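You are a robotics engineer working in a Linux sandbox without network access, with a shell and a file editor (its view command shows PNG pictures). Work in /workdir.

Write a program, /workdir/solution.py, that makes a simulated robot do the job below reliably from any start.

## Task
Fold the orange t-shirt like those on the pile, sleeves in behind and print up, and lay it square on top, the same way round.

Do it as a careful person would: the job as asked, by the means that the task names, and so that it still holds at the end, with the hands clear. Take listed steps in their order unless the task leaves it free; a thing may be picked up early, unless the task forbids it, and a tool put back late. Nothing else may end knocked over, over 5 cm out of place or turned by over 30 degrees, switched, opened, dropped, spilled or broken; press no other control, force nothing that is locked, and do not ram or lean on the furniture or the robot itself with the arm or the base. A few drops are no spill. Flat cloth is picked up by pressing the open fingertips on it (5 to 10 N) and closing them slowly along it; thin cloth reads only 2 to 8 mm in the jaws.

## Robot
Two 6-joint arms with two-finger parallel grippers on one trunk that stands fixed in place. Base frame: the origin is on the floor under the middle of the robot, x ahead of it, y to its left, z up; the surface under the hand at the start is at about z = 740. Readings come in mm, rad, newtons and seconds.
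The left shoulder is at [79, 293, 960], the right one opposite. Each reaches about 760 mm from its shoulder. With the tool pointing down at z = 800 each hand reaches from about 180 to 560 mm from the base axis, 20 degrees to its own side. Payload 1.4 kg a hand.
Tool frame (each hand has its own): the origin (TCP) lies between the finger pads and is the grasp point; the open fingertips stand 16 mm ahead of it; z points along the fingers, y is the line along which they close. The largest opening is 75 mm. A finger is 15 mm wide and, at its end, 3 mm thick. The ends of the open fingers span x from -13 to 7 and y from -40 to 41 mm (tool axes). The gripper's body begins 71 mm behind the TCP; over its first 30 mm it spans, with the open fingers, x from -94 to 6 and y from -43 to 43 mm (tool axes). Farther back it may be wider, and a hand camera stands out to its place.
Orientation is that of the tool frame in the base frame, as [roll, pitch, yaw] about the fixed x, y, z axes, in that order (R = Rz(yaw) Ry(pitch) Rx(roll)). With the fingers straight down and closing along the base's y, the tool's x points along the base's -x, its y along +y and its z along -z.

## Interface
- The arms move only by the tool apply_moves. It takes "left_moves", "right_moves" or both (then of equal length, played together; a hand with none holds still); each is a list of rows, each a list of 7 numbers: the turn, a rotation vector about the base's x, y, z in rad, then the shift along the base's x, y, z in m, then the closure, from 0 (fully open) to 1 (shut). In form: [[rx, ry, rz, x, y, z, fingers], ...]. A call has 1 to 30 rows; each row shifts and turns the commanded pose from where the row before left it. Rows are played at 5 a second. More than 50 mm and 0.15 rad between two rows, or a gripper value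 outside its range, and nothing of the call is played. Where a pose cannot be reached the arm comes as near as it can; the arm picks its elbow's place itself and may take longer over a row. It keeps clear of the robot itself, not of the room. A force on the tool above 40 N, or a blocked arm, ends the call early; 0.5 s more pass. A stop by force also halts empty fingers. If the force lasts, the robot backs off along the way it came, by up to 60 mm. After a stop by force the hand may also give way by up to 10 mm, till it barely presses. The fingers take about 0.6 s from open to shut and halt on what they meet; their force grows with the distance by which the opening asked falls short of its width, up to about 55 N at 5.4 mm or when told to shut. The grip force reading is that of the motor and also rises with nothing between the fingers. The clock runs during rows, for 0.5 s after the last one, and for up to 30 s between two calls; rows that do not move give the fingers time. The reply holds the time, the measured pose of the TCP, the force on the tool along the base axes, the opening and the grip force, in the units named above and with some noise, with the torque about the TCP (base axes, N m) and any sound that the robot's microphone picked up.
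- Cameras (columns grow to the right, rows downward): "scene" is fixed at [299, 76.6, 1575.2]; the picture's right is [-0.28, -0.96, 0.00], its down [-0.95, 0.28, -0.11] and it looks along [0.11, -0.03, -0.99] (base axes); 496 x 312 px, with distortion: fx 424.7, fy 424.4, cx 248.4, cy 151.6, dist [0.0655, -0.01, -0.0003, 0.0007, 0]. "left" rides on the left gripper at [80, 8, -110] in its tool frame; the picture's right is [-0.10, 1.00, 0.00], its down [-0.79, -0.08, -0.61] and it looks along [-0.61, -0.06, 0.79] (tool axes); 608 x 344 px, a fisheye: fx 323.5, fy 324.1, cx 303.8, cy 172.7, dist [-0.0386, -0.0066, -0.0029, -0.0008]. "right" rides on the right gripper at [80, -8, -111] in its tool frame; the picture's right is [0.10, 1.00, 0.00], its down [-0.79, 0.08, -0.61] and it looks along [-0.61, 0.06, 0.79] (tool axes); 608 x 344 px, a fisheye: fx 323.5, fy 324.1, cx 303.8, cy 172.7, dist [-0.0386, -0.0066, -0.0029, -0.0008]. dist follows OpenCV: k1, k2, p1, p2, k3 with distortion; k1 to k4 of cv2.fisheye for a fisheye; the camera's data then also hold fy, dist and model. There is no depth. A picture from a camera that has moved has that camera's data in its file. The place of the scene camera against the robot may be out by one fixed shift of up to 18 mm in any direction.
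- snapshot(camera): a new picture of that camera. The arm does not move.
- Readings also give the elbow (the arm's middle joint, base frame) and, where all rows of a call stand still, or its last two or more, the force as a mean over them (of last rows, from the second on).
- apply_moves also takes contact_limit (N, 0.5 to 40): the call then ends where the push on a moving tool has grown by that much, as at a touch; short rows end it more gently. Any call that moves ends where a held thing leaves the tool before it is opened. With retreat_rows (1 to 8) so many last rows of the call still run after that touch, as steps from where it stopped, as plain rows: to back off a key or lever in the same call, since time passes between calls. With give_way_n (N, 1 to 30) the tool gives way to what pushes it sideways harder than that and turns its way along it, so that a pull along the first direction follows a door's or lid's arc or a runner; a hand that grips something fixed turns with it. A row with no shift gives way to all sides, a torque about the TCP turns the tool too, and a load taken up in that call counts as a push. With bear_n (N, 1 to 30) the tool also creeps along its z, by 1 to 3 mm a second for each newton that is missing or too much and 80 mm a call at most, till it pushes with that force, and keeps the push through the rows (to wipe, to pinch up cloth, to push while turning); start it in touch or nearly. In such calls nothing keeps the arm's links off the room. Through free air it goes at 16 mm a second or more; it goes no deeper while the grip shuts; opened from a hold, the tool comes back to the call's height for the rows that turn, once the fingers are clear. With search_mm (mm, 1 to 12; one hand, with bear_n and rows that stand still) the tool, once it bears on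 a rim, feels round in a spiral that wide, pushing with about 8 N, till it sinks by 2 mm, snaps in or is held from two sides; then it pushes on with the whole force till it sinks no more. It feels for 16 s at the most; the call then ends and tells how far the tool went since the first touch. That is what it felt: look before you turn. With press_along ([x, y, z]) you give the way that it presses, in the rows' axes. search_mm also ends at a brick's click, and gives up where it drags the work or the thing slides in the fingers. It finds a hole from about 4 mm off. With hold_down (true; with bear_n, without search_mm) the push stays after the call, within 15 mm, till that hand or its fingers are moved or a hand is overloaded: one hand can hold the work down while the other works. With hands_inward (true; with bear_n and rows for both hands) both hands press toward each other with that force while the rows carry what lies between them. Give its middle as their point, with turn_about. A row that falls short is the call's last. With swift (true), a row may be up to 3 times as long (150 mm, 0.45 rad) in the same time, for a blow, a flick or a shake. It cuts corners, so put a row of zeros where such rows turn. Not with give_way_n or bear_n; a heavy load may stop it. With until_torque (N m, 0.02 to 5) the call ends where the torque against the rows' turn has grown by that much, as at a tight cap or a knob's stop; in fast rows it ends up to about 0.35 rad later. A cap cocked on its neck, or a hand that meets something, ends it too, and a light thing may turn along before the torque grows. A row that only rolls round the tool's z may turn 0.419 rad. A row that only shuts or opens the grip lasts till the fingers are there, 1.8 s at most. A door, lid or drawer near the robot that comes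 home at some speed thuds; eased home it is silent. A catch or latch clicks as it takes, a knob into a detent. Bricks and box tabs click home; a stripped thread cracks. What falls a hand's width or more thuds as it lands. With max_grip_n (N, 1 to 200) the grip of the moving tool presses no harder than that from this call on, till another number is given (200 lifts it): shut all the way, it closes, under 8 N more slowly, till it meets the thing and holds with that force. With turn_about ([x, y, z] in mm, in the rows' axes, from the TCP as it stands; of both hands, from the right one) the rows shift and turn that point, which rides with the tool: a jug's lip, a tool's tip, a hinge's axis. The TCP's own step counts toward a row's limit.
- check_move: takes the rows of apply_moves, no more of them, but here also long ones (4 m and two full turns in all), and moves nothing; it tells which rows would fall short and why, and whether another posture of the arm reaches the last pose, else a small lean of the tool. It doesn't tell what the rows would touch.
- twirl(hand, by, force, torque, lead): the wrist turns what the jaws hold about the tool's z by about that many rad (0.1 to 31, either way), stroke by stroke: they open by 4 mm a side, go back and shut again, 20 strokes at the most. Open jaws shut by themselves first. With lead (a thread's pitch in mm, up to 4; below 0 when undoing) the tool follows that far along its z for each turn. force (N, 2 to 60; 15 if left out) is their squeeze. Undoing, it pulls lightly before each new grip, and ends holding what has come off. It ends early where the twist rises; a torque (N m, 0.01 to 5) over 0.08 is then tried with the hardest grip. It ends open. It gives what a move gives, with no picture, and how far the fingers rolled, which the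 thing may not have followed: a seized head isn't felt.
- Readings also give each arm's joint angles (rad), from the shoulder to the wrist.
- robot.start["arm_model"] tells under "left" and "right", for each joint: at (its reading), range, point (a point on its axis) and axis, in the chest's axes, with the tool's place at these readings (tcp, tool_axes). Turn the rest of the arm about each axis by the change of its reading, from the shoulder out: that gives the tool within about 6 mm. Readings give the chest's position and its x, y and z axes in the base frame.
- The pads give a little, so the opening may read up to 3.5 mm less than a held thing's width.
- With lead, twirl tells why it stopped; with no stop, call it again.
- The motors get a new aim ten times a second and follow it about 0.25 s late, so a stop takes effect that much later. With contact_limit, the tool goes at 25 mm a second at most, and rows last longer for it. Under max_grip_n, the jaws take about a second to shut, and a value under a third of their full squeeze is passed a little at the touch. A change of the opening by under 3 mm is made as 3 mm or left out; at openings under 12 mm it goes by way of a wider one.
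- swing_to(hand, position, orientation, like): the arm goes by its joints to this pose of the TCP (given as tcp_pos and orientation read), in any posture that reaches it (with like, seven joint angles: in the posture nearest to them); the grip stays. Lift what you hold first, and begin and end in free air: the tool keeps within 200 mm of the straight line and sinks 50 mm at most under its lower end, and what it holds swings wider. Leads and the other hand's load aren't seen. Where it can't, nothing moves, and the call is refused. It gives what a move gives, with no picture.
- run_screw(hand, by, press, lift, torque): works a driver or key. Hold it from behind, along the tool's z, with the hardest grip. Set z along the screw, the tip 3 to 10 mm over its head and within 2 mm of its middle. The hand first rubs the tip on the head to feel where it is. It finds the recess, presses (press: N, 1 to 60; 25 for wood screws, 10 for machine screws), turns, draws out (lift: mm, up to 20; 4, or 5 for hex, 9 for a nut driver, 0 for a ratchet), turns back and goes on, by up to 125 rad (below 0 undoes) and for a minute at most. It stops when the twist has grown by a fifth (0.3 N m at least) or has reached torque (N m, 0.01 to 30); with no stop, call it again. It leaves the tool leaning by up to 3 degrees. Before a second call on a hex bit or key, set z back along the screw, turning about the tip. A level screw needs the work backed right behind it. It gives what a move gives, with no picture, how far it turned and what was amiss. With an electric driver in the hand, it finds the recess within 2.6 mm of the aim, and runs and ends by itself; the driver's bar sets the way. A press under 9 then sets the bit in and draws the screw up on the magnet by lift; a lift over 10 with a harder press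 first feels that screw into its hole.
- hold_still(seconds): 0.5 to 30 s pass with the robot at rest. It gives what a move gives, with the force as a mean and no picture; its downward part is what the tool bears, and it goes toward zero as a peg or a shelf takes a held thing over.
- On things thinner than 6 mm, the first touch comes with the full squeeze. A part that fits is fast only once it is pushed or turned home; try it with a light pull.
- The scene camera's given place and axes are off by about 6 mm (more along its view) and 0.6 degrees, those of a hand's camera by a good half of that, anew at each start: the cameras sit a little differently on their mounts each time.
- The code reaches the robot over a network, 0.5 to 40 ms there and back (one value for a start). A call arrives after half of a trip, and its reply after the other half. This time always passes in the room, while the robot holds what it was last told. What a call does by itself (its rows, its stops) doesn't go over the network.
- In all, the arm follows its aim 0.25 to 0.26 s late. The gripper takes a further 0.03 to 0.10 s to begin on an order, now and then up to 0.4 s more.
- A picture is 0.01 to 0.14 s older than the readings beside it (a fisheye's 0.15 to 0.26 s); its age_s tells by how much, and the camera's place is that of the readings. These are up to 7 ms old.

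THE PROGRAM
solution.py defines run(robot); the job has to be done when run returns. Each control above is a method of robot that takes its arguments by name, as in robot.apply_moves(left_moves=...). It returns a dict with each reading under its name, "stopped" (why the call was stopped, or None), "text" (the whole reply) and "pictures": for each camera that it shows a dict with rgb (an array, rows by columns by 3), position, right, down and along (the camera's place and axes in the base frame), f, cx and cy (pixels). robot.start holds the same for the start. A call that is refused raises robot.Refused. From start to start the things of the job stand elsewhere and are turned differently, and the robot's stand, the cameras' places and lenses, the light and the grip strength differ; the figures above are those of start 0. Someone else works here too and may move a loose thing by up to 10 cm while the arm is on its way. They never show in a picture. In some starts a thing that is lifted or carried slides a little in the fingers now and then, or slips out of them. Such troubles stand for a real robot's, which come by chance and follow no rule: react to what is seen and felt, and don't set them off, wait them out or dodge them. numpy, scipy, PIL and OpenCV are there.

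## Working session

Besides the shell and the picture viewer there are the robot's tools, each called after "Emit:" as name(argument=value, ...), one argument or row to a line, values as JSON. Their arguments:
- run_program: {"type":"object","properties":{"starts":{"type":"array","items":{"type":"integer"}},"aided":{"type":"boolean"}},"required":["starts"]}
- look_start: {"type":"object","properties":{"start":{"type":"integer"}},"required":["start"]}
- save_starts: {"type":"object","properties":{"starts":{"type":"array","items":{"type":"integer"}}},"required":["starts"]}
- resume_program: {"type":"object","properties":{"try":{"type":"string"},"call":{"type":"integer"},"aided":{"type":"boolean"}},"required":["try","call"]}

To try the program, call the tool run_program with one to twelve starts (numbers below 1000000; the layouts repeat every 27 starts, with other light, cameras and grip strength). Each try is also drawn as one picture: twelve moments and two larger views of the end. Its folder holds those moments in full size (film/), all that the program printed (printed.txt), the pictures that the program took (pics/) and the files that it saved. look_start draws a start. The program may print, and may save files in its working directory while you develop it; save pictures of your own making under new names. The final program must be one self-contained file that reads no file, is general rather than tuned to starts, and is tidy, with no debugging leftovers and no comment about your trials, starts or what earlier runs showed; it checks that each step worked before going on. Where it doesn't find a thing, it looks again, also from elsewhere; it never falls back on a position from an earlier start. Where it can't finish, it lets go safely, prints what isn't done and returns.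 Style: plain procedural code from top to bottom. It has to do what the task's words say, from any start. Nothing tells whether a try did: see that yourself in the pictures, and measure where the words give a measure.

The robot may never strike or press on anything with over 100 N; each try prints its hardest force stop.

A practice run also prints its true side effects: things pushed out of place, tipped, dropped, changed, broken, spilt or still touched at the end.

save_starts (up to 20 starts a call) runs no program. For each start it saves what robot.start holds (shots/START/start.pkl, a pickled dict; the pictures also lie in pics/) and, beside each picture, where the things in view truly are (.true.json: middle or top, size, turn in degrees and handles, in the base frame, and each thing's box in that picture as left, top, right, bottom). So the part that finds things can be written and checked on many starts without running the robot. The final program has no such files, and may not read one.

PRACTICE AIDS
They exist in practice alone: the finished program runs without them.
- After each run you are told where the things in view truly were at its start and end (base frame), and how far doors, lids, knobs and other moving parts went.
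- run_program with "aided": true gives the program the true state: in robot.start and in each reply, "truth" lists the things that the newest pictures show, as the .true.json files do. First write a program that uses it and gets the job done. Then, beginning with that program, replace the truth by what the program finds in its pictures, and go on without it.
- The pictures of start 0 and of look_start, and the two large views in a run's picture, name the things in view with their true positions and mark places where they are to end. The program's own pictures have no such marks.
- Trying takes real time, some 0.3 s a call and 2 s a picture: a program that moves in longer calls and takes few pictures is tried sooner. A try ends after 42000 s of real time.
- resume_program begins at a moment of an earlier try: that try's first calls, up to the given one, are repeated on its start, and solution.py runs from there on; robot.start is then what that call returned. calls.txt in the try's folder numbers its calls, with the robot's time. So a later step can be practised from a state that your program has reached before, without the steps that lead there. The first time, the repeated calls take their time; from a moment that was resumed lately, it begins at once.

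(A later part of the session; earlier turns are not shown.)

```bash
cd /workdir/dev; sed -n 1,420p main.py
```

```text
# ---------------------------------------------------------------- finding the shirt and the pile

DEPTH, LEAN, ASIDE, CLOSE, HELD, DROP, ALL_LAYERS, RISE, TOUCH = 26, 60, 12, 14, 174, 28, 3.5, .3, 4


def survey():
    """Find the open shirt and, from its outline in several views, the errors of the arms and cameras."""
    state['error'] = {name: np.zeros(len(spread)) for name, spread in SPREAD.items()}
    views = [look(hand) for hand in SIDE]
    park()
    views.append(look('scene'))
    shirt = match_outline(views, SHIRT, np.array([260., 0, 0]), FLAT, reach=400, spin=180)
    shirt = fit_outline(views[-1:], SHIRT, shirt, FLAT, ['scene'], (30, 15, 8))[0]
    log('coarse', shirt)  #DEV
    for along, across, z, yaw in (60, 210, 900, 15), (230, 180, 890, -80), (300, 280, 815, 0), (50, 190, 815, 75):
        goals = {}
        for hand, side in SIDE.items():
            tip = place(shirt, along, side * across, z)
            tip[0] = max(tip[0], 290)
            goals[hand] = (*reaching(hand, tip, tool(free_yaw(hand, tip, shirt[2] + side * yaw, 100))), 75)
        go(goals, step=44)
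        rest()
        views += [look(hand) for hand in SIDE]
    state['shirt'], share = fit_outline(views, SHIRT, shirt, FLAT, list(SPREAD), (60, 30, 15, 8))
    log('survey', state['shirt'], share, state['error'])  #DEV
    park()
    if share < .8:
        raise Trouble('the views of the shirt do not agree')


def find_pile():
    """Find the pile's top shirt; its frame has the origin in the middle of the fold edge."""
    stations = [place(state['pile'], 100, 0, PILE_TOP)] if 'pile' in state else []
    stations += [np.array([x, y * side, PILE_TOP]) for x, y in ((400, 430), (300, 380), (300, 560), (540, 450))
                 for side in (-1, 1)]
    extra = 20 * state.get('laid', 0)
    for station in stations:
        hand = HAND[np.sign(station[1])]
        pile, fits = find_print(look_at(hand, station, 0), station + UP * extra, 240), []
        while pile is not None and len(fits) < 3:
            middle = place(pile, 100, 0, PILE_TOP + extra)
            view = look_at(hand, middle, pile[2])
            pile = find_print(view, middle)
            if pile is not None:
                pile, share = fit_outline([view], FOLDED, pile, PILE + [0, extra])
                log('pile', pile, share)  #DEV
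                fits.append((share, pile))
                if share > .9 or extra:
                    break
        park([hand])
        share, pile = max(fits, key=lambda fit: fit[0], default=(0, None))
        if share > .5 - extra / 60:
            state['pile'] = pile
            return
    raise Trouble('the pile was not found')


# ---------------------------------------------------------------- folding

def sticking_out(view, shirt, side):
    """The (along, across) of the edge points on one side of the shirt that lie well beyond its fold line."""
    points = seen_edges([view], shirt, STRIP)[0] * [1, side]
    limit = np.interp(points[:, 0], [-20, 0, 220, 247, 341, 453, 473], [0, 185, 185, 225, 280, 100, 0])
    return points[(points[:, 1] > SIDE_FOLD + 35) & (points[:, 1] < limit)]


def fold_side(side):
    """Turn one side of the shirt, with its sleeve, in over the back."""
    hand, done = HAND[side], state['folded']
    scene = look('scene')
    outline = np.clip(SHIRT, [0, -WIDTH / 2 if -1 in done else -np.inf], [np.inf, WIDTH / 2 if 1 in done else np.inf])
    shirt = match_outline([scene], outline, state['shirt'], FLAT)
    shirt = state['shirt'] = fit_outline([scene], SHIRT, shirt, FLAT)[0]
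    log('refit', shirt)  #DEV
    along, across = state.get(('flap', side), (324, 248))
    inward = shirt[2] - 90 * side
    grasp = place(shirt, along, side * across), [inward + 180], tool(shirt[2], 5, inward)
    start = scoop({hand: grasp}, FLAT, 20, scene)[1][hand]
    along, across = within(shirt, start)
    end = place(shirt, along, 2 * side * SIDE_FOLD - across, start[2] + 24 + 5 * len(done))
    way = [(tip, tool(shirt[2])) for tip in arc(start + UP * 24, end, start[2] + 65)]
    try:
        lay_down({hand: way}, heading(inward), 45, shirt[2])
    except Trouble as trouble:
        print('While folding a side:', trouble)
        let_go()
    park([hand])
    scene = look('scene')
    plan_picture('step%d' % (len(done) + 1), [scene]); log(truth())  #DEV
    points = sticking_out(scene, shirt, side)
    if len(points) > 10:
        along = np.clip(points[points[:, 1].argmax(), 0], 30, 324)
        state['flap', side] = along, points[np.argsort(abs(points[:, 0] - along))[:6], 1].max()
        raise Trouble('a side of the shirt still sticks out')
    done.append(side)


def find_corner(views, guess, forward, side, levels):
    """A near corner of cloth that stretches away along the bearing forward, and its two edges' outward bearings."""
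    corner, edges = guess, [forward + 180 * side, forward + 90 * side]
    for edge, other in edges, edges[::-1]:
        corner = corner + heading(edge) * (edge_offset(views, corner - 28 * heading(other), edge, levels) or 0)
    return corner, edges


def turning(path, first, last):
    """The points of a path, each with tool axes that turn evenly from first to last."""
    spin = Rotation.from_matrix(last @ first.T).as_rotvec()
    return [(tip, cv2.Rodrigues(spin * (k + 1) / len(path))[0] @ first) for k, tip in enumerate(path)]


def fold_half():
    """Take the hem by both corners, draw the shirt within reach and lay the hem up to the collar."""
    views = look_over(state['shirt'], 220)
    plan_picture('strip', views)  #DEV
    strip, length, width = measure(views, state['shirt'], 440, WIDTH, STRIP)
    state['shirt'] = strip
    keep('sides', frame=strip)  #DEV
    if length < 380:
        raise Trouble('the shirt does not lie flat')
    grasps = {}
    for hand, side in SIDE.items():
        corner, edges = find_corner(views, place(strip, 0, side * width / 2), strip[2], side, STRIP)
        yaw = free_yaw(hand, corner, strip[2] + 45 * side)
        grasps[hand] = corner, edges, lean(tool(yaw, 6, yaw - 90 * side), 24, yaw + 180)
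    corners, tips = scoop(grasps, STRIP, 28, views[-1])

    forward = heading(strip[2])
    hem = within(strip, list(corners.values()))[:, 0].mean()
    (left_along, left_across), (right_along, right_across) = within(strip, [tips['left'], tips['right']])
    pull = max(0, (min(tip[0] for tip in tips.values()) - 235) / forward[0])
    reach = 2 * hem + HEM_FOLD - (left_along + right_along) / 2 - pull
    log('hem', hem, left_along, left_across, right_along, right_across, 'pull', pull)  #DEV
    starts, ways = {}, {}
    for hand, side in SIDE.items():
        start, axes = starts[hand] = tips[hand] - pull * forward + UP * 14, pose(hand)[1]
        end = place(strip, reach, side * (left_across - right_across) / 2, tips[hand][2] + 34)
        last = tool(free_yaw(hand, end, strip[2] + 80 * side), 22, strip[2] - 90 * side)
        ways[hand] = turning(arc(start, end, tips[hand][2] + 130, 14), axes, last)
    carry({hand: [start] for hand, start in starts.items()})
    state['shirt'] = np.r_[place(strip, hem - pull, 0)[:2], strip[2]]
    try:
        lay_down(ways, forward, 38)
    except Trouble:
        put_back(starts, -forward)
        raise
    park()
    state['shirt'] = np.r_[place(state['shirt'], 215, 0)[:2], strip[2]]


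# ---------------------------------------------------------------- laying the shirt on the pile

def find_packet():
    """Measure the folded shirt. Gives its length, its width and the views of it."""
    views = look_over(state['shirt'], LENGTH / 2)
    plan_picture('packet' if abs(wrapped(state['shirt'][2])) < 45 else 'turned' if abs(wrapped(state['shirt'][2])) > 150 else 'halfway', views, corner=place(state['shirt'], 115, 0)[:2] - 200, shape=(400, 400), z=752); log(truth())  #DEV
    packet, length, width = measure(views, state['shirt'], LENGTH, WIDTH, PACKET)
    keep('half' if abs(wrapped(packet[2])) < 45 else 'turned' if abs(wrapped(packet[2])) > 150 else 'halfway', frame=packet, pile=state['pile'], home=state.get('home'), length=length, width=width)  #DEV
    if abs(length - LENGTH) > 2 * TOLERANCE or abs(width - WIDTH) > 2 * TOLERANCE:
        raise Trouble('the folded shirt is not the right size')
    state['shirt'] = packet
    return length, width, views


def turn_round():
    """Turn the packet till its fold edge is the far one, and slide it away from the pile's side of the table."""
    side = -int(np.sign(state['pile'][1]))
    for _ in range(6):
        length = find_packet()[0]
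        packet = state['shirt']
        middle = place(packet, length / 2, 0, PACKET[1])
        spot, spin = np.array([592., 236. * side, PACKET[1]]), wrapped(180 + 12 * side - packet[2])
        log('TURN', (spot - middle).round(), round(spin))  #DEV
        if np.linalg.norm(spot - middle) < 28 and abs(spin) < 12:
            return
        if abs(spin) > 105:     # more than one roll of the wrist: the first half ends near the arm, where it turns freely
            spot[:2], spin = (470, 170 * side), spin / 2
        slide(HAND[side], middle, spot, 1.1 * spin)
        state['shirt'] = np.r_[(spot - length / 2 * heading(packet[2] + spin))[:2], packet[2] + spin]
    raise Trouble('the folded shirt could not be turned round')


def push_pile(goal, tolerance):
    """Push the pile sideways along a gentle curve till its middle and yaw are those of the goal."""
    hand = HAND[np.sign(state['home'][1])]
    for _ in range(4):
        pile = state['pile']
        (along, across), yaw = within(goal, place(pile, LENGTH / 2, 0)), wrapped(pile[2] - goal[2])
        log('PILE error', round(along), round(across), round(yaw, 1))  #DEV
        if abs(across) < tolerance:
            return
        arc_end = along + across * np.tan(np.radians(yaw) / 2)
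        leeway = across ** 2 / 2000
        start, end = np.array([along, across]), np.array([arc_end - np.clip(arc_end, -leeway, leeway), 0])
        third = np.sign(across) * np.linalg.norm(end - start) / 3
        curve = BPoly(np.array([[start], [start - third * heading(yaw + 90)[:2]], [end + [0, third]], [end]]), [0, 1])
        frames = []
        for share in np.linspace(0, 1, 3 + int(abs(third) / 8)):
            yaw = goal[2] + wrapped(bearing(third * curve(share, 1)) + 90)
            frames.append(np.r_[(place(goal, *curve(share)) - LENGTH / 2 * heading(yaw))[:2], yaw])
        try:
            state['pile'] = shove(hand, np.array(frames), np.sign(across))
        except Trouble as trouble:
            print('While pushing the pile:', trouble)
            log('TROUBLE', trouble)  #DEV
            let_go()
        find_pile()
    raise Trouble('the pile does not slide as it should')


def fetch_pile():
    """Push the pile in along an arc till it lies beside the packet, where both hands reach over it."""
    if 'home' not in state:
        find_pile()
        state['home'] = np.r_[place(state['pile'], LENGTH / 2, 0)[:2], state['pile'][2]]
    home, side, goals = state['home'], np.sign(state['home'][1]), []
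    clear = max(-5, 25 + side * place(state['shirt'], LENGTH + 125, -side * (WIDTH / 2 + 63))[1])    # room for a gripper
    for yaw in -side * np.arange(-31, 36, 2):
        y = side * (LENGTH / 2 * abs(heading(yaw)[1]) + WIDTH / 2 * heading(yaw)[0] + clear)
        x = home[0] - (y - home[1]) * np.tan(np.radians(yaw + home[2]) / 2)
        sharpness = np.radians(abs(yaw - home[2])) / max(abs(y - home[1]), 50)
        goals.append((max(2 * (405 - x), x - 405) + 2e4 * sharpness + .5 * side * yaw, x, y, yaw))
    log('fetch', clear, home, np.array(min(goals)))  #DEV
    push_pile(np.array(min(goals)[1:]), 25)


def lay_on_pile():
    """Lift the packet by both corners of its open end till it hangs, and lay it out on the pile with the print up."""
    length, width, views = find_packet()
    packet, pile = state['shirt'], state['pile']
    away = wrapped(packet[2] + 180)
    grasps = {}
    for hand, side in SIDE.items():
        corner, edges = find_corner(views, place(packet, length - 12, -side * width / 2), away, side, PACKET)
        grasps[hand] = corner, edges, lying(hand, corner + UP * 10, away - 28 * side)
    depth = np.clip(DEPTH + 2 * (length - 217), 22, 42)      # the longer the packet, the farther back its hem
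    log('depth', depth)  #DEV
    corners, tips = clasp(grasps, away, depth, views[-1])

    apart, taken = (width + WIDTH) / 2 - 46, within(packet, list(tips.values()))[:, 0].mean()
    offset = np.clip(sum(tips[hand] - corners[hand] for hand in SIDE) @ heading(away + 90) / 2, -6, 6)
    starts, ways, hanging = {}, {}, PILE_TOP + HELD + 44
    for hand, side in SIDE.items():
        log('pinch', hand, within(packet, tips[hand]).round(), round(apart), round(offset))  #DEV
        starts[hand], across = (tips[hand] + UP * 14, pose(hand)[1]), offset + side * apart / 2
        stations = [tips[hand], place(packet, taken + 50, -across, hanging), place(pile, -42, across, hanging)]
        tools = [pose(hand)[1]] + [tool(yaw - 90 * side, 26, yaw - 90 * side) for yaw in (away, pile[2])]
        ways[hand] = [step for k in range(2)
                      for step in turning(np.linspace(*stations[k:k + 2], 13)[1:], *tools[k:k + 2])]
        ways[hand] += [(place(pile, HELD - short, across, PILE_TOP + height), tools[-1]) for short, height in
                       ((HELD + 42, HELD + 16), (HELD / 2 + 38, HELD / 2 + 25), (35, DROP + 6), (24, DROP), (12, DROP), (0, DROP))]
    try:
        for part in slice(4), slice(4, 12), slice(12, 24):
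            carry({hand: way[part] for hand, way in ways.items()})
    except Trouble:
        put_back(starts, -heading(away))
        raise
    rest()
    shot('left', 'right', 'scene'); log(truth()); log('TOP', truth('folded orange t-shirt'))  #DEV
    lay_down({hand: way[24:] for hand, way in ways.items()}, heading(pile[2]) + RISE * UP, 45)
    state['laid'] = True
    park()
    final(pile, 'laid')  #DEV


def return_pile():
    """Push the pile back to where it stood."""
    push_pile(state['home'], 25)
    final(state['pile'])  #DEV


def check_pile():
    """Make sure that the shirt on top shows its print in the middle and keeps to the pile's edges."""
    pile = state['pile']
    middle = place(pile, 100, 0, PILE_TOP + 20)
    view = look_at(HAND[np.sign(pile[1])], middle, pile[2])
    park()
    top = find_print(view, middle)
    log('CHECK print', None if top is None else (within(pile, place(top, FLOWER, 0)) - [FLOWER, 0], wrapped(top[2] - pile[2])))  #DEV
    if top is None or abs(wrapped(top[2] - pile[2])) > 30:
        raise Trouble('its print does not show the right way round')
    if abs(within(pile, place(top, FLOWER, 0)) - [FLOWER, 0]).max() > TOLERANCE:
        raise Trouble('it does not lie square on the pile')


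def attempt(name, step):
    """Try a step up to three times; tell whether it worked."""
    for _ in range(3):
        try:
            log('STEP', name)  #DEV
            step()
            return True
        except (Trouble, state['robot'].Refused) as trouble:
            print(f'Trouble in {name}: {trouble}')
            log('TROUBLE', trouble)  #DEV
            let_go()
    return False


def run(robot):
    state.update(robot=robot, reading=robot.start, folded=[], tints={camera: [] for camera in SPREAD},
                 opening={hand: robot.start[hand + '_opening'] for hand in SIDE})
    variants(robot)  #DEV
    steps = [('finding the shirt', survey), ('finding the pile', find_pile),
             ('folding in the right side', lambda: fold_side(-1)), ('folding in the left side', lambda: fold_side(1)),
             ('folding the shirt in half', fold_half), ('turning the shirt round', turn_round),
             ('drawing the pile near', fetch_pile), ('laying the shirt on the pile', lay_on_pile),
             ('putting the pile back', return_pile), ('leaving the shirt square on the pile', check_pile)]
    for number, (name, step) in enumerate(steps):
        if not attempt(name, step):
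            undone = [name for name, _ in steps[number:]]
            if step is not return_pile and 'putting the pile back' in undone:
                if 'home' not in state or attempt('putting the pile back', return_pile):
                    undone.remove('putting the pile back')
            print('Not done:', ', '.join(undone))
            return
    print('The shirt lies folded on the pile.')
```

```bash
cd /workdir/dev; cat devhead.py devtail.py rhead.py mk.sh mkr.sh; cat layq.py lay.py cl.py; ls; nproc
```

```text
import time, pickle, os, sys
import numpy as np
np.set_printoptions(precision=1, suppress=True, linewidth=200)
CENTRES={0:(529,-1),1:(456,-15),2:(508,68),3:(475,-42),4:(440,63),5:(528,-52),6:(473,43),7:(524,19),8:(449,44),9:(486,3),10:(513,11),11:(453,130),12:(496,42),13:(438,-129)}
def log(*a):
    with open('log.txt','a') as f: print(*a,file=f)
def trace(at,part):
    r=state['reading']; state['n']+=1
    nm=[sys._getframe(k).f_code.co_name for k in (2,3,4)]; nm=[x for x in nm if x not in ('go','carry')][0]
    out=f" c{state['n']} {nm} t={r['clock']:.0f}/{time.time()-state['t0']:.0f}"
    for h in part:
        p,R=pose(h); q,Q,w=at[h]
        out+=f" |{h[0]} {np.round(p).astype(int)} e={np.round(p-q).astype(int)} re={np.degrees(Rotation.from_matrix(R@Q.T).magnitude()):.0f} tilt={np.degrees(np.arccos(min(1,-R[2,2]))):.0f} op={r[h+'_opening']}"
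    log(out)
    for l in r['text'].split('\n'):
        if 'joints allow' not in l and 'so far' not in l and (':' not in l[:45] or 'reach' in l or 'stop' in l or 'sound' in l): log('   !!',l.replace('out of reach, approached as far as the arm can','OOR')[:200])
def truth(name='orange t-shirt'):
    t=[x for x in (state.get('truth') or []) if x['name']==name]
    return max(t,key=lambda x:x['centre'][2]) if t else None
def layout(robot):
    T=[x for x in robot.start['truth'] if x['name']=='orange t-shirt'][0]
    return min(CENTRES,key=lambda k:np.hypot(*(np.array(CENTRES[k])-T['centre'][:2])))
def plan_picture(name,views,corner=(130,-380),shape=(640,760),cell=1.,z=743):
    ims=[top_view(v,corner,shape,cell,z)[::-1,::-1] for v in views]
    cv2.imwrite(name+'.png',np.hstack(ims)[...,::-1])
def keep(name,**kw):
    pickle.dump(dict(error=state['error'],opening=state['opening'],n=state['n'],**kw),open(name+'.pkl','wb'))
    log('KEEP',name,'call',state['n'])


def variants(robot):
    global TOUCH, DROP
    st=layout(robot); TOUCH,DROP={0:(6,28),4:(6,34),9:(3,28),1:(3,34),7:(3,28),13:(3,34),3:(6,28),6:(3,34),11:(3,28),8:(6,34),10:(6,28),12:(6,34)}[st]
    state.update(n=0, t0=time.time(), shots=[]); log('LAYOUT',st,TOUCH,DROP)
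def watch(pile):
    p=np.array([420,330,930.]); b=bearing(place(pile,130,0)-p)
    go({'left':(p,tool(b+15,33,b),75)},step=44)
def final(pile,name='final'):
    v=look_at('right',place(pile,105,0,800),pile[2]); T=truth(); P=truth('folded orange t-shirt'); log(T)
    c=place(pile,115,0)[:2]; t=top_view(v,c-200,(400,400),1,800); t=cv2.warpAffine(t,cv2.getRotationMatrix2D((200,200),-pile[2],1),(400,400))
    cv2.rectangle(t,(200-95,200-115),(200+94,200+114),(0,255,0),1); cv2.imwrite(name+'.png',t[30:370,40:360][::-1,::-1,::-1])
    seen=pile
    if P:
        tp=np.r_[place(np.r_[P['centre'][:2],P['yaw']+90],-114.5,0)[:2],P['yaw']+90]; log('PILE now in seen frame',within(pile,tp[:2]).round(),round(tp[2]-pile[2],1),P['centre'][2]); pile=tp
    if T: log('RESULT corners',within(pile,np.array(T['corners'])).round().astype(int).tolist(),'own',within(pile,np.array(T['own_corners'])).round().astype(int).tolist(),'neck',within(pile,np.array(T['neck'])).round(),'top',T['top_z'])
    look_at('right',place(seen,105,0,800),seen[2]-80,330)


def resume(robot, pkl):
    d = pickle.load(open(pkl, 'rb'))
    state.update(robot=robot, reading=robot.start, error=d['error'], opening={h: 75 for h in SIDE}, tints={c: [] for c in SPREAD}, n=d['n'], t0=time.time(), shirt=d['frame'], pile=d['pile'], shots=[])
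    return d
def observe(target, p, hand='left', tilt=33):
    p = np.array(p, float); b = bearing(target - p)
    go({hand: (p, tool(b, tilt, b), 75)}, step=44)
def shot(*cams):
    for c in cams:
        v = look(c); state.setdefault('shots', []).append(cv2.resize(v['rgb'][:, 80:524], (310, 240), interpolation=cv2.INTER_AREA) if c == 'left' else cv2.resize(v['rgb'][:, 80:524], (310, 240), interpolation=cv2.INTER_AREA) if c == 'right' else cv2.resize(v['rgb'][10:250, 130:440], (310, 240)))
    S = state['shots'] + [np.zeros((240, 310, 3), np.uint8)] * (-len(state['shots']) % 6)
    cv2.imwrite('seq.png', np.vstack([np.hstack(S[k:k + 6]) for k in range(0, len(S), 6)])[..., ::-1])
cd /workdir/dev; cat devhead.py "$@" > ../solution.py; python3 -m py_compile ../solution.py
cd /workdir/dev; sed '/^def run(robot)/,$d' main.py > main_norun.py; sh mk.sh core.py grasp.py main_norun.py devtail.py rhead.py "$@"
import sys,re,ast,glob,numpy as np
np.set_printoptions(precision=0,suppress=True,linewidth=200)
run=sys.argv[1]
for st in sys.argv[2:]:
    X=open(glob.glob(f'/workdir/runs/{run}_start{st}*')[0]+'/log.txt').read()
    if 'STEP laying' not in X: continue
    pre,post=X.split('STEP laying',1); post=post.split('STEP putting')[0]
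    fits=re.findall(r'\npile \[(.*?)\] ([\d.]+)',pre.split('shove')[-1]); m=np.array(max(fits,key=lambda f:float(f[1]))[0].split(),float)
    a=np.radians(m[2]); R=np.array([[np.cos(a),-np.sin(a)],[np.sin(a),np.cos(a)]]); w=lambda p:((np.array(p)[...,:2]-m[:2])@R).round().astype(int).tolist()
    tops=[ast.literal_eval(l[4:]) for l in post.split('\n') if l.startswith('TOP')]
    T=[ast.literal_eval(l) for l in post.split('\n') if l.startswith('{')]
    s=f"{st} {re.search('LAYOUT.*',X)[0][7:]} yaw {m[2]:.0f} top "+' '.join('-' if t is None else str((np.array(w(t['centre']))-[114,0]).tolist())+('' if t['centre'][2]>760 else 'B') for t in tops)
    s+=' '+re.search(r'seen frame (\[.*?\] \S+)',post)[1]
    h=T[1]; low=min(h['corners'],key=lambda c:c[2]); s+=f" hang low {w(low)} z{low[2]:.0f}"
    f=T[-1]; c=sorted(w(f['corners'])); s+=f" | fold {c[0][0]},{c[1][0]} far {c[2][0]},{c[3][0]} neck {w(f['neck'])} hem {[x[0] for x in w(f['own_corners'][:2])]} sides {sorted(x[1] for x in c)} top {f['top_z']:.0f}"
    print(s)
import cv2,numpy as np,sys,glob,re
rows=[]
for s in sys.argv[2:]:
    d=f'/workdir/runs/{sys.argv[1]}_start{s}'
    im=cv2.imread(d+'/seq.png')
    T=[im[r*240:(r+1)*240,c*310:(c+1)*310] for r in range(im.shape[0]//240) for c in range(6)]
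    T=[t for t in T if t.any()]
    L=open(d+'/log.txt').read().split('STEP putting')[-1]
    sh=len(re.findall('PILE error',L))-1
    T=T[:len(T)-2*sh][-5:]
    t=cv2.imread(d+'/laid.png'); t=cv2.resize(t,(226,240))
    row=np.hstack(T+[t]); cv2.putText(row,s,(3,15),0,.6,(0,255,255),2); rows.append(row)
cv2.imwrite('/workdir/tmp/m.png',np.vstack(rows))
import cv2,numpy as np,sys,re
rows=[]
for s in sys.argv[2:]:
    d=f'/workdir/runs/{sys.argv[1]}_start{s}'
    im=cv2.imread(d+'/seq.png')
    T=[im[r*240:(r+1)*240,c*310:(c+1)*310] for r in range(im.shape[0]//240) for c in range(6)]
    L=open(d+'/log.txt').read()
    n=len(re.findall(r'shove .*\n(?!.*shove)(?!.*!!)',L.split('STEP laying')[0].split('STEP drawing')[1]))
    T=T[2+2*n:]
    t=cv2.imread(d+'/turned.png')[:400,:400]; t=cv2.resize(t,(240,240))
    row=np.hstack([t,T[0],T[2],T[4],T[1],T[3],T[5]]); cv2.putText(row,s,(3,15),0,.6,(0,255,255),2); rows.append(row)
cv2.imwrite('/workdir/tmp/m.png',cv2.resize(np.vstack(rows),None,fx=.92,fy=.92,interpolation=cv2.INTER_AREA))
aft.py
big.py
cal1.py
cal2.py
cal3.py
cal4.py
cal5.py
cal6.py
cam.py
cl.py
core.py
crop.py
devhead.py
devtail.py
dry.py
dry8.py
dry9.py
dryr.py
e1.py
e10.py
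e11.py
e12.py
e13.py
e14.py
e15.py
e16.py
e17.py
e2.py
e3.py
e4.py
e5.py
e6.py
e7.py
e8.py
e9.py
ends.py
fake.py
fit1.py
fitL.py
fitbody.py
fitbody2.py
gr.py
grasp.py
grasp_old.py
half.py
hem.py
ik.py
kin.py
lay.py
layq.py
lg.sh
lib0.py
lib1.py
main.py
main_norun.py
mk.sh
mkr.sh
mont.py
obs.py
offl.py
old11
old13
old14
old20
old25
old26
old27
old35
old36
old37
pile.py
piles.py
res.sh
rhead.py
seq.py
sheet.py
sq.py
stack.py
steps.py
strips.py
t_fl.py
t_len.py
t_pile.py
t_sc.py
t_survey.py
t_wb.py
t_x.py
tab.py
tedge.py
tips.py
tr.py
vis.py
zoom.py
2
```

```bash
cd /workdir/dev; python3 layq.py 038 270 271 273 274 276 277 278 279 280 281 282 283; for s in 270 271 273 274 276 277 278 279 280 281 282 283; do echo == $s; grep -E 'RESULT|depth|pinch|MEASURE|  held|hem ' /workdir/runs/038_start$s/log.txt | tail -n 14; done
```

```text
270 0 6 28 yaw 18 top [7, -1] [7, -1] [6. 0.] -0.5 hang low [-51, -123] z861 | fold 18,25 far 203,224 neck [227, 3] hem [197, 207] sides [-109, -93, 102, 105] top 815
271 1 3 34 yaw 11 top [8, 2] [11, 2] [10.  7.] -2.6 hang low [9, 73] z835 | fold 21,30 far 222,229 neck [219, 10] hem [224, 214] sides [-95, -89, 89, 99] top 819
273 3 6 28 yaw 30 top [2, 3] [12, 4] [11.  5.] -0.9 hang low [5, 67] z842 | fold 5,15 far 196,204 neck [207, 19] hem [196, 198] sides [-110, -103, 79, 97] top 815
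274 4 6 34 yaw -23 top [10, 3] [21, 2] [20. 10.] -3.7 hang low [-53, 106] z832 | fold 14,41 far 212,241 neck [222, -6] hem [244, 207] sides [-93, -72, 123, 127] top 820
276 6 3 34 yaw -30 top [0, 0] [0, 0] [-0.  0.] -0.1 hang low [-24, -108] z851 | fold -3,2 far 192,200 neck [202, 9] hem [192, 196] sides [-87, -74, 103, 104] top 822
277 7 3 28 yaw 17 top [5, 5] [17, 4] [17.  8.] -1.8 hang low [-8, 90] z833 | fold 8,20 far 202,219 neck [220, -1] hem [208, 189] sides [-87, -80, 85, 107] top 817
278 8 6 34 yaw -29 top [11, 2] [11, 2] [11.  3.] -0.7 hang low [-10, 89] z852 | fold 30,56 far 222,256 neck [239, -23] hem [246, 212] sides [-117, -85, 72, 101] top 824
279 9 3 28 yaw -3 top [-4, -5] [-4, -5] [-5. -3.] -1.1 hang low [-7, -92] z832 | fold 0,37 far 194,229 neck [206, -7] hem [220, 180] sides [-90, -62, 87, 115] top 825
280 10 6 28 yaw 26 top [6, 0] [11, 0] [10.  3.] -1.5 hang low [-10, -107] z838 | fold 10,34 far 209,225 neck [229, 0] hem [216, 201] sides [-101, -82, 97, 105] top 816
281 11 3 28 yaw 19 top [4, 1] [4, 1] [3. 4.] -1.3 hang low [0, -121] z848 | fold -4,14 far 218,222 neck [148, -89] hem [211, 214] sides [-114, -95, 42, 75] top 836
282 12 6 34 yaw 39 top [5, 0] [22, 3] [22. 11.] -3.9 hang low [-58, -128] z848 | fold 9,15 far 212,214 neck [220, 2] hem [209, 191] sides [-109, -98, 80, 87] top 816
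283 13 3 34 yaw -12 top [5, -7] [5, -7] [ 5. -3.] -1.6 hang low [-107, 3] z829 | fold 7,14 far 219,225 neck [137, -75] hem [218, 209] sides [-105, -100, 77, 85] top 841
== 270
   held left 26 3.0
   held right 27 3.5
hem -6.167501624091808 11.061999497530913 87.92964850033574 5.20585552314781 -91.79973734821017 pull 65.98600093663292
MEASURE [442.6 -28.3   7.7] 210 227
MEASURE [473.3 279.5 -83.4] 224 219
MEASURE [ 707.1  263.8 -168.1] 224 222
MEASURE [ 706.1  261.7 -168.2] 225 221
depth 41.35716419976012
   held left [ 59. -16.] 6.9
   held right [54. 18.] 6.9
pinch left [143. -83.] 159 1
pinch right [176.  97.] 159 1
RESULT corners [[11, 105], [19, -109], [218, -91], [196, 104]] own [[190, 85], [201, -58], [138, 26], [130, -3]] neck [220.   4.] top 815.0
RESULT corners [[11, 103], [21, -110], [220, -91], [208, 113]] own [[203, 109], [203, -58], [139, 27], [132, -2]] neck [221.   5.] top 814.0
== 271
   held left 27 4.2
   held right 27 4.5
hem -2.9679616758947973 9.64167523700461 71.51637308752674 13.382014728919671 -66.87069948786461 pull 0
MEASURE [433.4 -18.5   1.2] 207 199
MEASURE [488.4 278.  -88.4] 215 187
MEASURE [ 695.9  280.5 -161.5] 217 190
MEASURE [ 695.5  278.5 -161.8] 220 190
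depth 32.59407263823982
   held left [ 56. -18.] 8.7
   held right [51. 25.] 6.2
pinch left [163. -77.] 144 3
pinch right [156.  56.] 144 3
RESULT corners [[15, 93], [15, -95], [216, -92], [214, 92]] own [[210, 79], [207, -81], [140, 35], [115, -32]] neck [208.  13.] top 819.0
RESULT corners [[15, 92], [15, -96], [216, -92], [214, 92]] own [[210, 79], [207, -80], [139, 35], [115, -33]] neck [208.  12.] top 819.0
== 273
   held left 26 3.5
   held right 27 4.6
hem -2.617078667990287 12.597985688249887 78.16003943085664 13.635105052053783 -71.04058447638985 pull 18.06544921950519
MEASURE [441.2 -40.9  -7. ] 210 190
MEASURE [476.8 281.8 -92.2] 215 187
MEASURE [ 700.3  257.1 -171.6] 223 186
MEASURE [ 699.7  255.9 -171.6] 224 187
depth 40.21095068842175
   held left [ 60. -15.] 7.0
   held right [60. 25.] 6.4
pinch left [157. -74.] 142 5
pinch right [162.  53.] 142 5
RESULT corners [[-7, 73], [6, -116], [194, -106], [184, 94]] own [[184, 68], [188, -92], [116, 34], [116, -51]] neck [196.  17.] top 815.0
RESULT corners [[7, -118], [196, -107], [188, 90], [-8, 72]] own [[184, 68], [189, -92], [117, 34], [117, -51]] neck [196.  17.] top 814.0
== 274
   held left 25 3.2
   held right 25 3.5
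hem -5.826489660880466 5.2614589932972144 73.31964941053396 7.455533799613435 -83.34933085458391 pull 0
MEASURE [420.   43.9   0.8] 201 209
MEASURE [479.6 281.  -85.6] 213 198
MEASURE [ 710.9  261.9 -170. ] 219 197
MEASURE [ 710.4  259.5 -169.7] 220 197
depth 32.734425486688394
   held left [ 53. -19.] 7.2
   held right [53. 28.] 7.8
pinch left [154. -72.] 147 4
pinch right [161.  57.] 147 4
RESULT corners [[-1, -81], [197, -90], [212, 127], [13, 119]] own [[217, 118], [192, -77], [120, 45], [115, -20]] neck [202.  -2.] top 820.0
RESULT corners [[-2, -81], [198, -90], [212, 125], [19, 113]] own [[217, 116], [192, -77], [119, 45], [114, -20]] neck [203.  -3.] top 819.0
== 276
   held left 24 3.4
   held right 27 4.0
hem -6.986970439688298 5.647285990491732 76.38684885806164 7.678727969501871 -71.40244274393532 pull 23.19743548303323
MEASURE [448.6  25.    9.2] 212 200
MEASURE [464.6 278.2 -80.3] 222 184
MEASURE [ 710.4  256.5 -172.7] 218 187
MEASURE [ 711.5  256.6 -171.9] 224 190
depth 39.08489199109573
   held left [ 58. -19.] 8.2
   held right [53. 22.] 4.0
pinch left [166. -69.] 144 2
pinch right [181.  76.] 144 2
RESULT corners [[2, -87], [200, -74], [192, 104], [-3, 103]] own [[192, 77], [196, -33], [118, 33], [99, -5]] neck [202.   9.] top 822.0
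RESULT corners [[-3, 102], [2, -87], [196, -80], [192, 103]] own [[192, 77], [197, -33], [117, 34], [99, -7]] neck [203.   7.] top 821.0
== 277
   held left 23 3.1
   held right 28 3.6
hem -2.720563852809798 10.018419555317125 65.83246603631801 13.705086962558319 -61.60826682822354 pull 73.08296436501406
MEASURE [441.2  31.6  -4.5] 212 190
MEASURE [481.6 283.  -89. ] 220 185
MEASURE [ 694.   279.9 -163.3] 225 187
MEASURE [ 694.4  277.8 -163.5] 226 184
depth 42.0
   held left [ 65. -18.] 6.5
   held right [57. 26.] 7.9
pinch left [158. -77.] 141 4
pinch right [158.  62.] 141 4
RESULT corners [[0, 99], [-6, -88], [188, -89], [200, 84]] own [[190, 31], [174, -71], [129, 31], [112, -39]] neck [203.  -2.] top 817.0
RESULT corners [[-6, -90], [188, -90], [199, 83], [-1, 97]] own [[189, 30], [175, -72], [128, 31], [112, -40]] neck [203.  -3.] top 816.0
== 278
hem -8.46659525649433 4.440727738384178 74.03238572669173 -0.6662945069797974 -72.0674491322308 pull 0
MEASURE [421.2  32.4  -8. ] 206 199
MEASURE [474.1 268.1 -86.7] 217 190
MEASURE [ 691.   280.1 -161.3] 224 194
MEASURE [ 689.9  277.2 -162. ] 225 195
depth 41.96197418024889
   held left [ 40. -13.] 3.0
   held right [61. 24.] 5.3
   held left [ 51. -22.] 4.2
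   held right [64. 25.] 5.3
pinch left [173. -77.] 146 1
pinch right [153.  52.] 146 1
RESULT corners [[20, -88], [213, -118], [244, 71], [44, 98]] own [[234, 43], [202, -104], [146, 32], [120, -33]] neck [228. -23.] top 824.0
RESULT corners [[41, 93], [20, -90], [212, -119], [242, 73]] own [[233, 44], [203, -104], [145, 31], [119, -33]] neck [228. -22.] top 823.0
== 279
hem -5.973675291884113 1.4592670249664563 65.7871927127238 9.535339731690172 -72.83386887908215 pull 24.986532048515723
MEASURE [451.8 -16.2  18.1] 207 199
MEASURE [498.8  48.9 106.6] 220 194
MEASURE [703.3 245.1 195.3] 217 195
MEASURE [703.  245.8 195.2] 216 194
depth 23.967261469471282
   held left [ 43. -18.] 3.0
   held right [42. 22.] 4.0
   held left [ 62. -26.] 7.5
   held right [42. 21.] 4.0
pinch left [144. -76.] 145 -2
pinch right [179.  65.] 145 -2
RESULT corners [[6, -59], [201, -83], [232, 94], [40, 118]] own [[224, 75], [186, -54], [129, 39], [120, -20]] neck [211.  -0.] top 825.0
RESULT corners [[40, 108], [6, -57], [195, -87], [233, 94]] own [[224, 75], [187, -54], [129, 38], [120, -20]] neck [212.  -1.] top 825.0
== 280
   held left 27 1.8
   held right 26 4.2
hem -5.246686293634458 3.8593964846126187 69.17557481365569 10.362748498825338 -67.57934451429875 pull 45.499624132166645
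MEASURE [454.  -16.6  16.9] 215 200
MEASURE [510.8  50.9 106.3] 220 195
MEASURE [706.5 250.8 196.6] 228 197
MEASURE [705.3 250.3 196.5] 227 196
depth 42.0
   held left [ 68. -20.] 8.0
   held right [54. 26.] 4.3
pinch left [145. -79.] 147 3
pinch right [175.  62.] 147 3
RESULT corners [[21, 103], [2, -85], [202, -99], [213, 100]] own [[204, 72], [193, -65], [141, 31], [127, -20]] neck [219.   3.] top 816.0
RESULT corners [[2, -85], [202, -99], [212, 99], [20, 102]] own [[204, 72], [193, -64], [141, 31], [126, -20]] neck [218.   2.] top 816.0
== 281
   held left 24 3.4
   held right 28 3.6
hem -4.744822007545499 6.3696294181290805 74.17422939001221 2.6936484605177187 -74.94999710741278 pull 0
MEASURE [434.1 119.6  -8.4] 195 205
MEASURE [461.  260.3 -76.3] 208 192
MEASURE [ 685.5  282.6 -159.9] 210 187
MEASURE [ 684.9  282.2 -159.7] 212 186
depth 22.0
   held left [ 41. -17.] 4.4
   held right [41. 22.] 6.3
pinch left [166. -76.] 141 3
pinch right [171.  65.] 141 3
RESULT corners [[-8, 38], [13, -117], [216, -94], [217, 76]] own [[206, 50], [212, -56], [94, 21], [118, -35]] neck [146. -89.] top 836.0
RESULT corners [[12, -121], [215, -99], [216, 73], [-3, 42]] own [[205, 47], [210, -60], [94, 19], [116, -38]] neck [146. -94.] top 836.0
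== 282
   held left 25 2.9
   held right 30 3.5
hem -4.82448598378507 8.89346700696713 72.73798925766928 8.446929170986316 -71.8947177896793 pull 35.1558947941421
MEASURE [449.1  33.9  -7.9] 211 199
MEASURE [483.2 282.6 -90.3] 224 191
MEASURE [ 707.7  265.6 -171.2] 228 196
MEASURE [ 706.7  263.  -171.2] 227 196
depth 42.0
   held left [ 55. -16.] 6.7
   held right [65. 25.] 8.0
pinch left [159. -85.] 147 4
pinch right [159.  55.] 147 4
RESULT corners [[-17, 68], [1, -120], [199, -96], [184, 89]] own [[184, 53], [176, -94], [123, 26], [113, -50]] neck [198.   5.] top 816.0
RESULT corners [[2, -119], [199, -96], [185, 90], [-18, 68]] own [[184, 53], [176, -94], [123, 26], [112, -49]] neck [198.   5.] top 816.0
== 283
   held left 28 7.5
   held right 26 4.4
hem -10.29405117665813 -6.547945334351139 73.48935522063917 1.6849441842810682 -67.42554267790975 pull 0
MEASURE [ 436.1 -127.2   14.7] 198 194
MEASURE [507.1  56.1 106.4] 203 193
MEASURE [693.8 235.3 191.8] 203 196
MEASURE [692.9 235.4 191.7] 203 195
depth 22.0
   held left [ 46. -16.] 6.2
   held right [36. 22.] 5.9
pinch left [153. -81.] 146 3
pinch right [166.  55.] 146 3
RESULT corners [[12, -102], [217, -91], [218, 95], [0, 81]] own [[211, 80], [207, -80], [108, 42], [102, -45]] neck [134. -68.] top 841.0
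RESULT corners [[-2, 79], [13, -103], [217, -89], [217, 95]] own [[210, 81], [207, -78], [107, 42], [102, -45]] neck [135. -67.] top 842.0
```

```bash
cd /workdir/dev; cat sheet.py; python3 sheet.py 038 225 'turned:0,0,400,400;laid;final' 270 271 273 274 276 277 278 279 280 281 282 283; python3 -c "
import cv2; im=cv2.imread('/workdir/tmp/m.png'); print(im.shape)"
```

```text
import sys,glob,os
from PIL import Image, ImageDraw
# sheet.py run height 'name[:x0,y0,x1,y1];...' starts...
run=sys.argv[1]; H=int(sys.argv[2]); specs=sys.argv[3].split(';'); tiles=[]
for st in sys.argv[4:]:
    D=glob.glob(f'/workdir/runs/{run}_start{st}')+glob.glob(f'/workdir/runs/{run}_start{st}_*'); row=[]
    for sp in specs:
        nm,*b=sp.split(':'); f=f'{D[0]}/{nm}.png'
        if not os.path.exists(f): continue
        i=Image.open(f).convert('RGB')
        if b: i=i.crop([int(x) for x in b[0].split(',')])
        i=i.resize((int(i.width*H/i.height),H),Image.LANCZOS); ImageDraw.Draw(i).text((3,3),f'{st} {nm}',fill=(255,255,0)); row.append(i)
    if row: tiles.append(row)
w=max(sum(i.width for i in r) for r in tiles); per=min(len(tiles),max(1,1800//w)); W=Image.new('RGB',(w*per,H*((len(tiles)+per-1)//per)))
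for k,r in enumerate(tiles):
    x=w*(k%per)
    for i in r: W.paste(i,(x,H*(k//per))); x+=i.width
W.save('/workdir/tmp/m.png')
(1350, 1294, 3)
```

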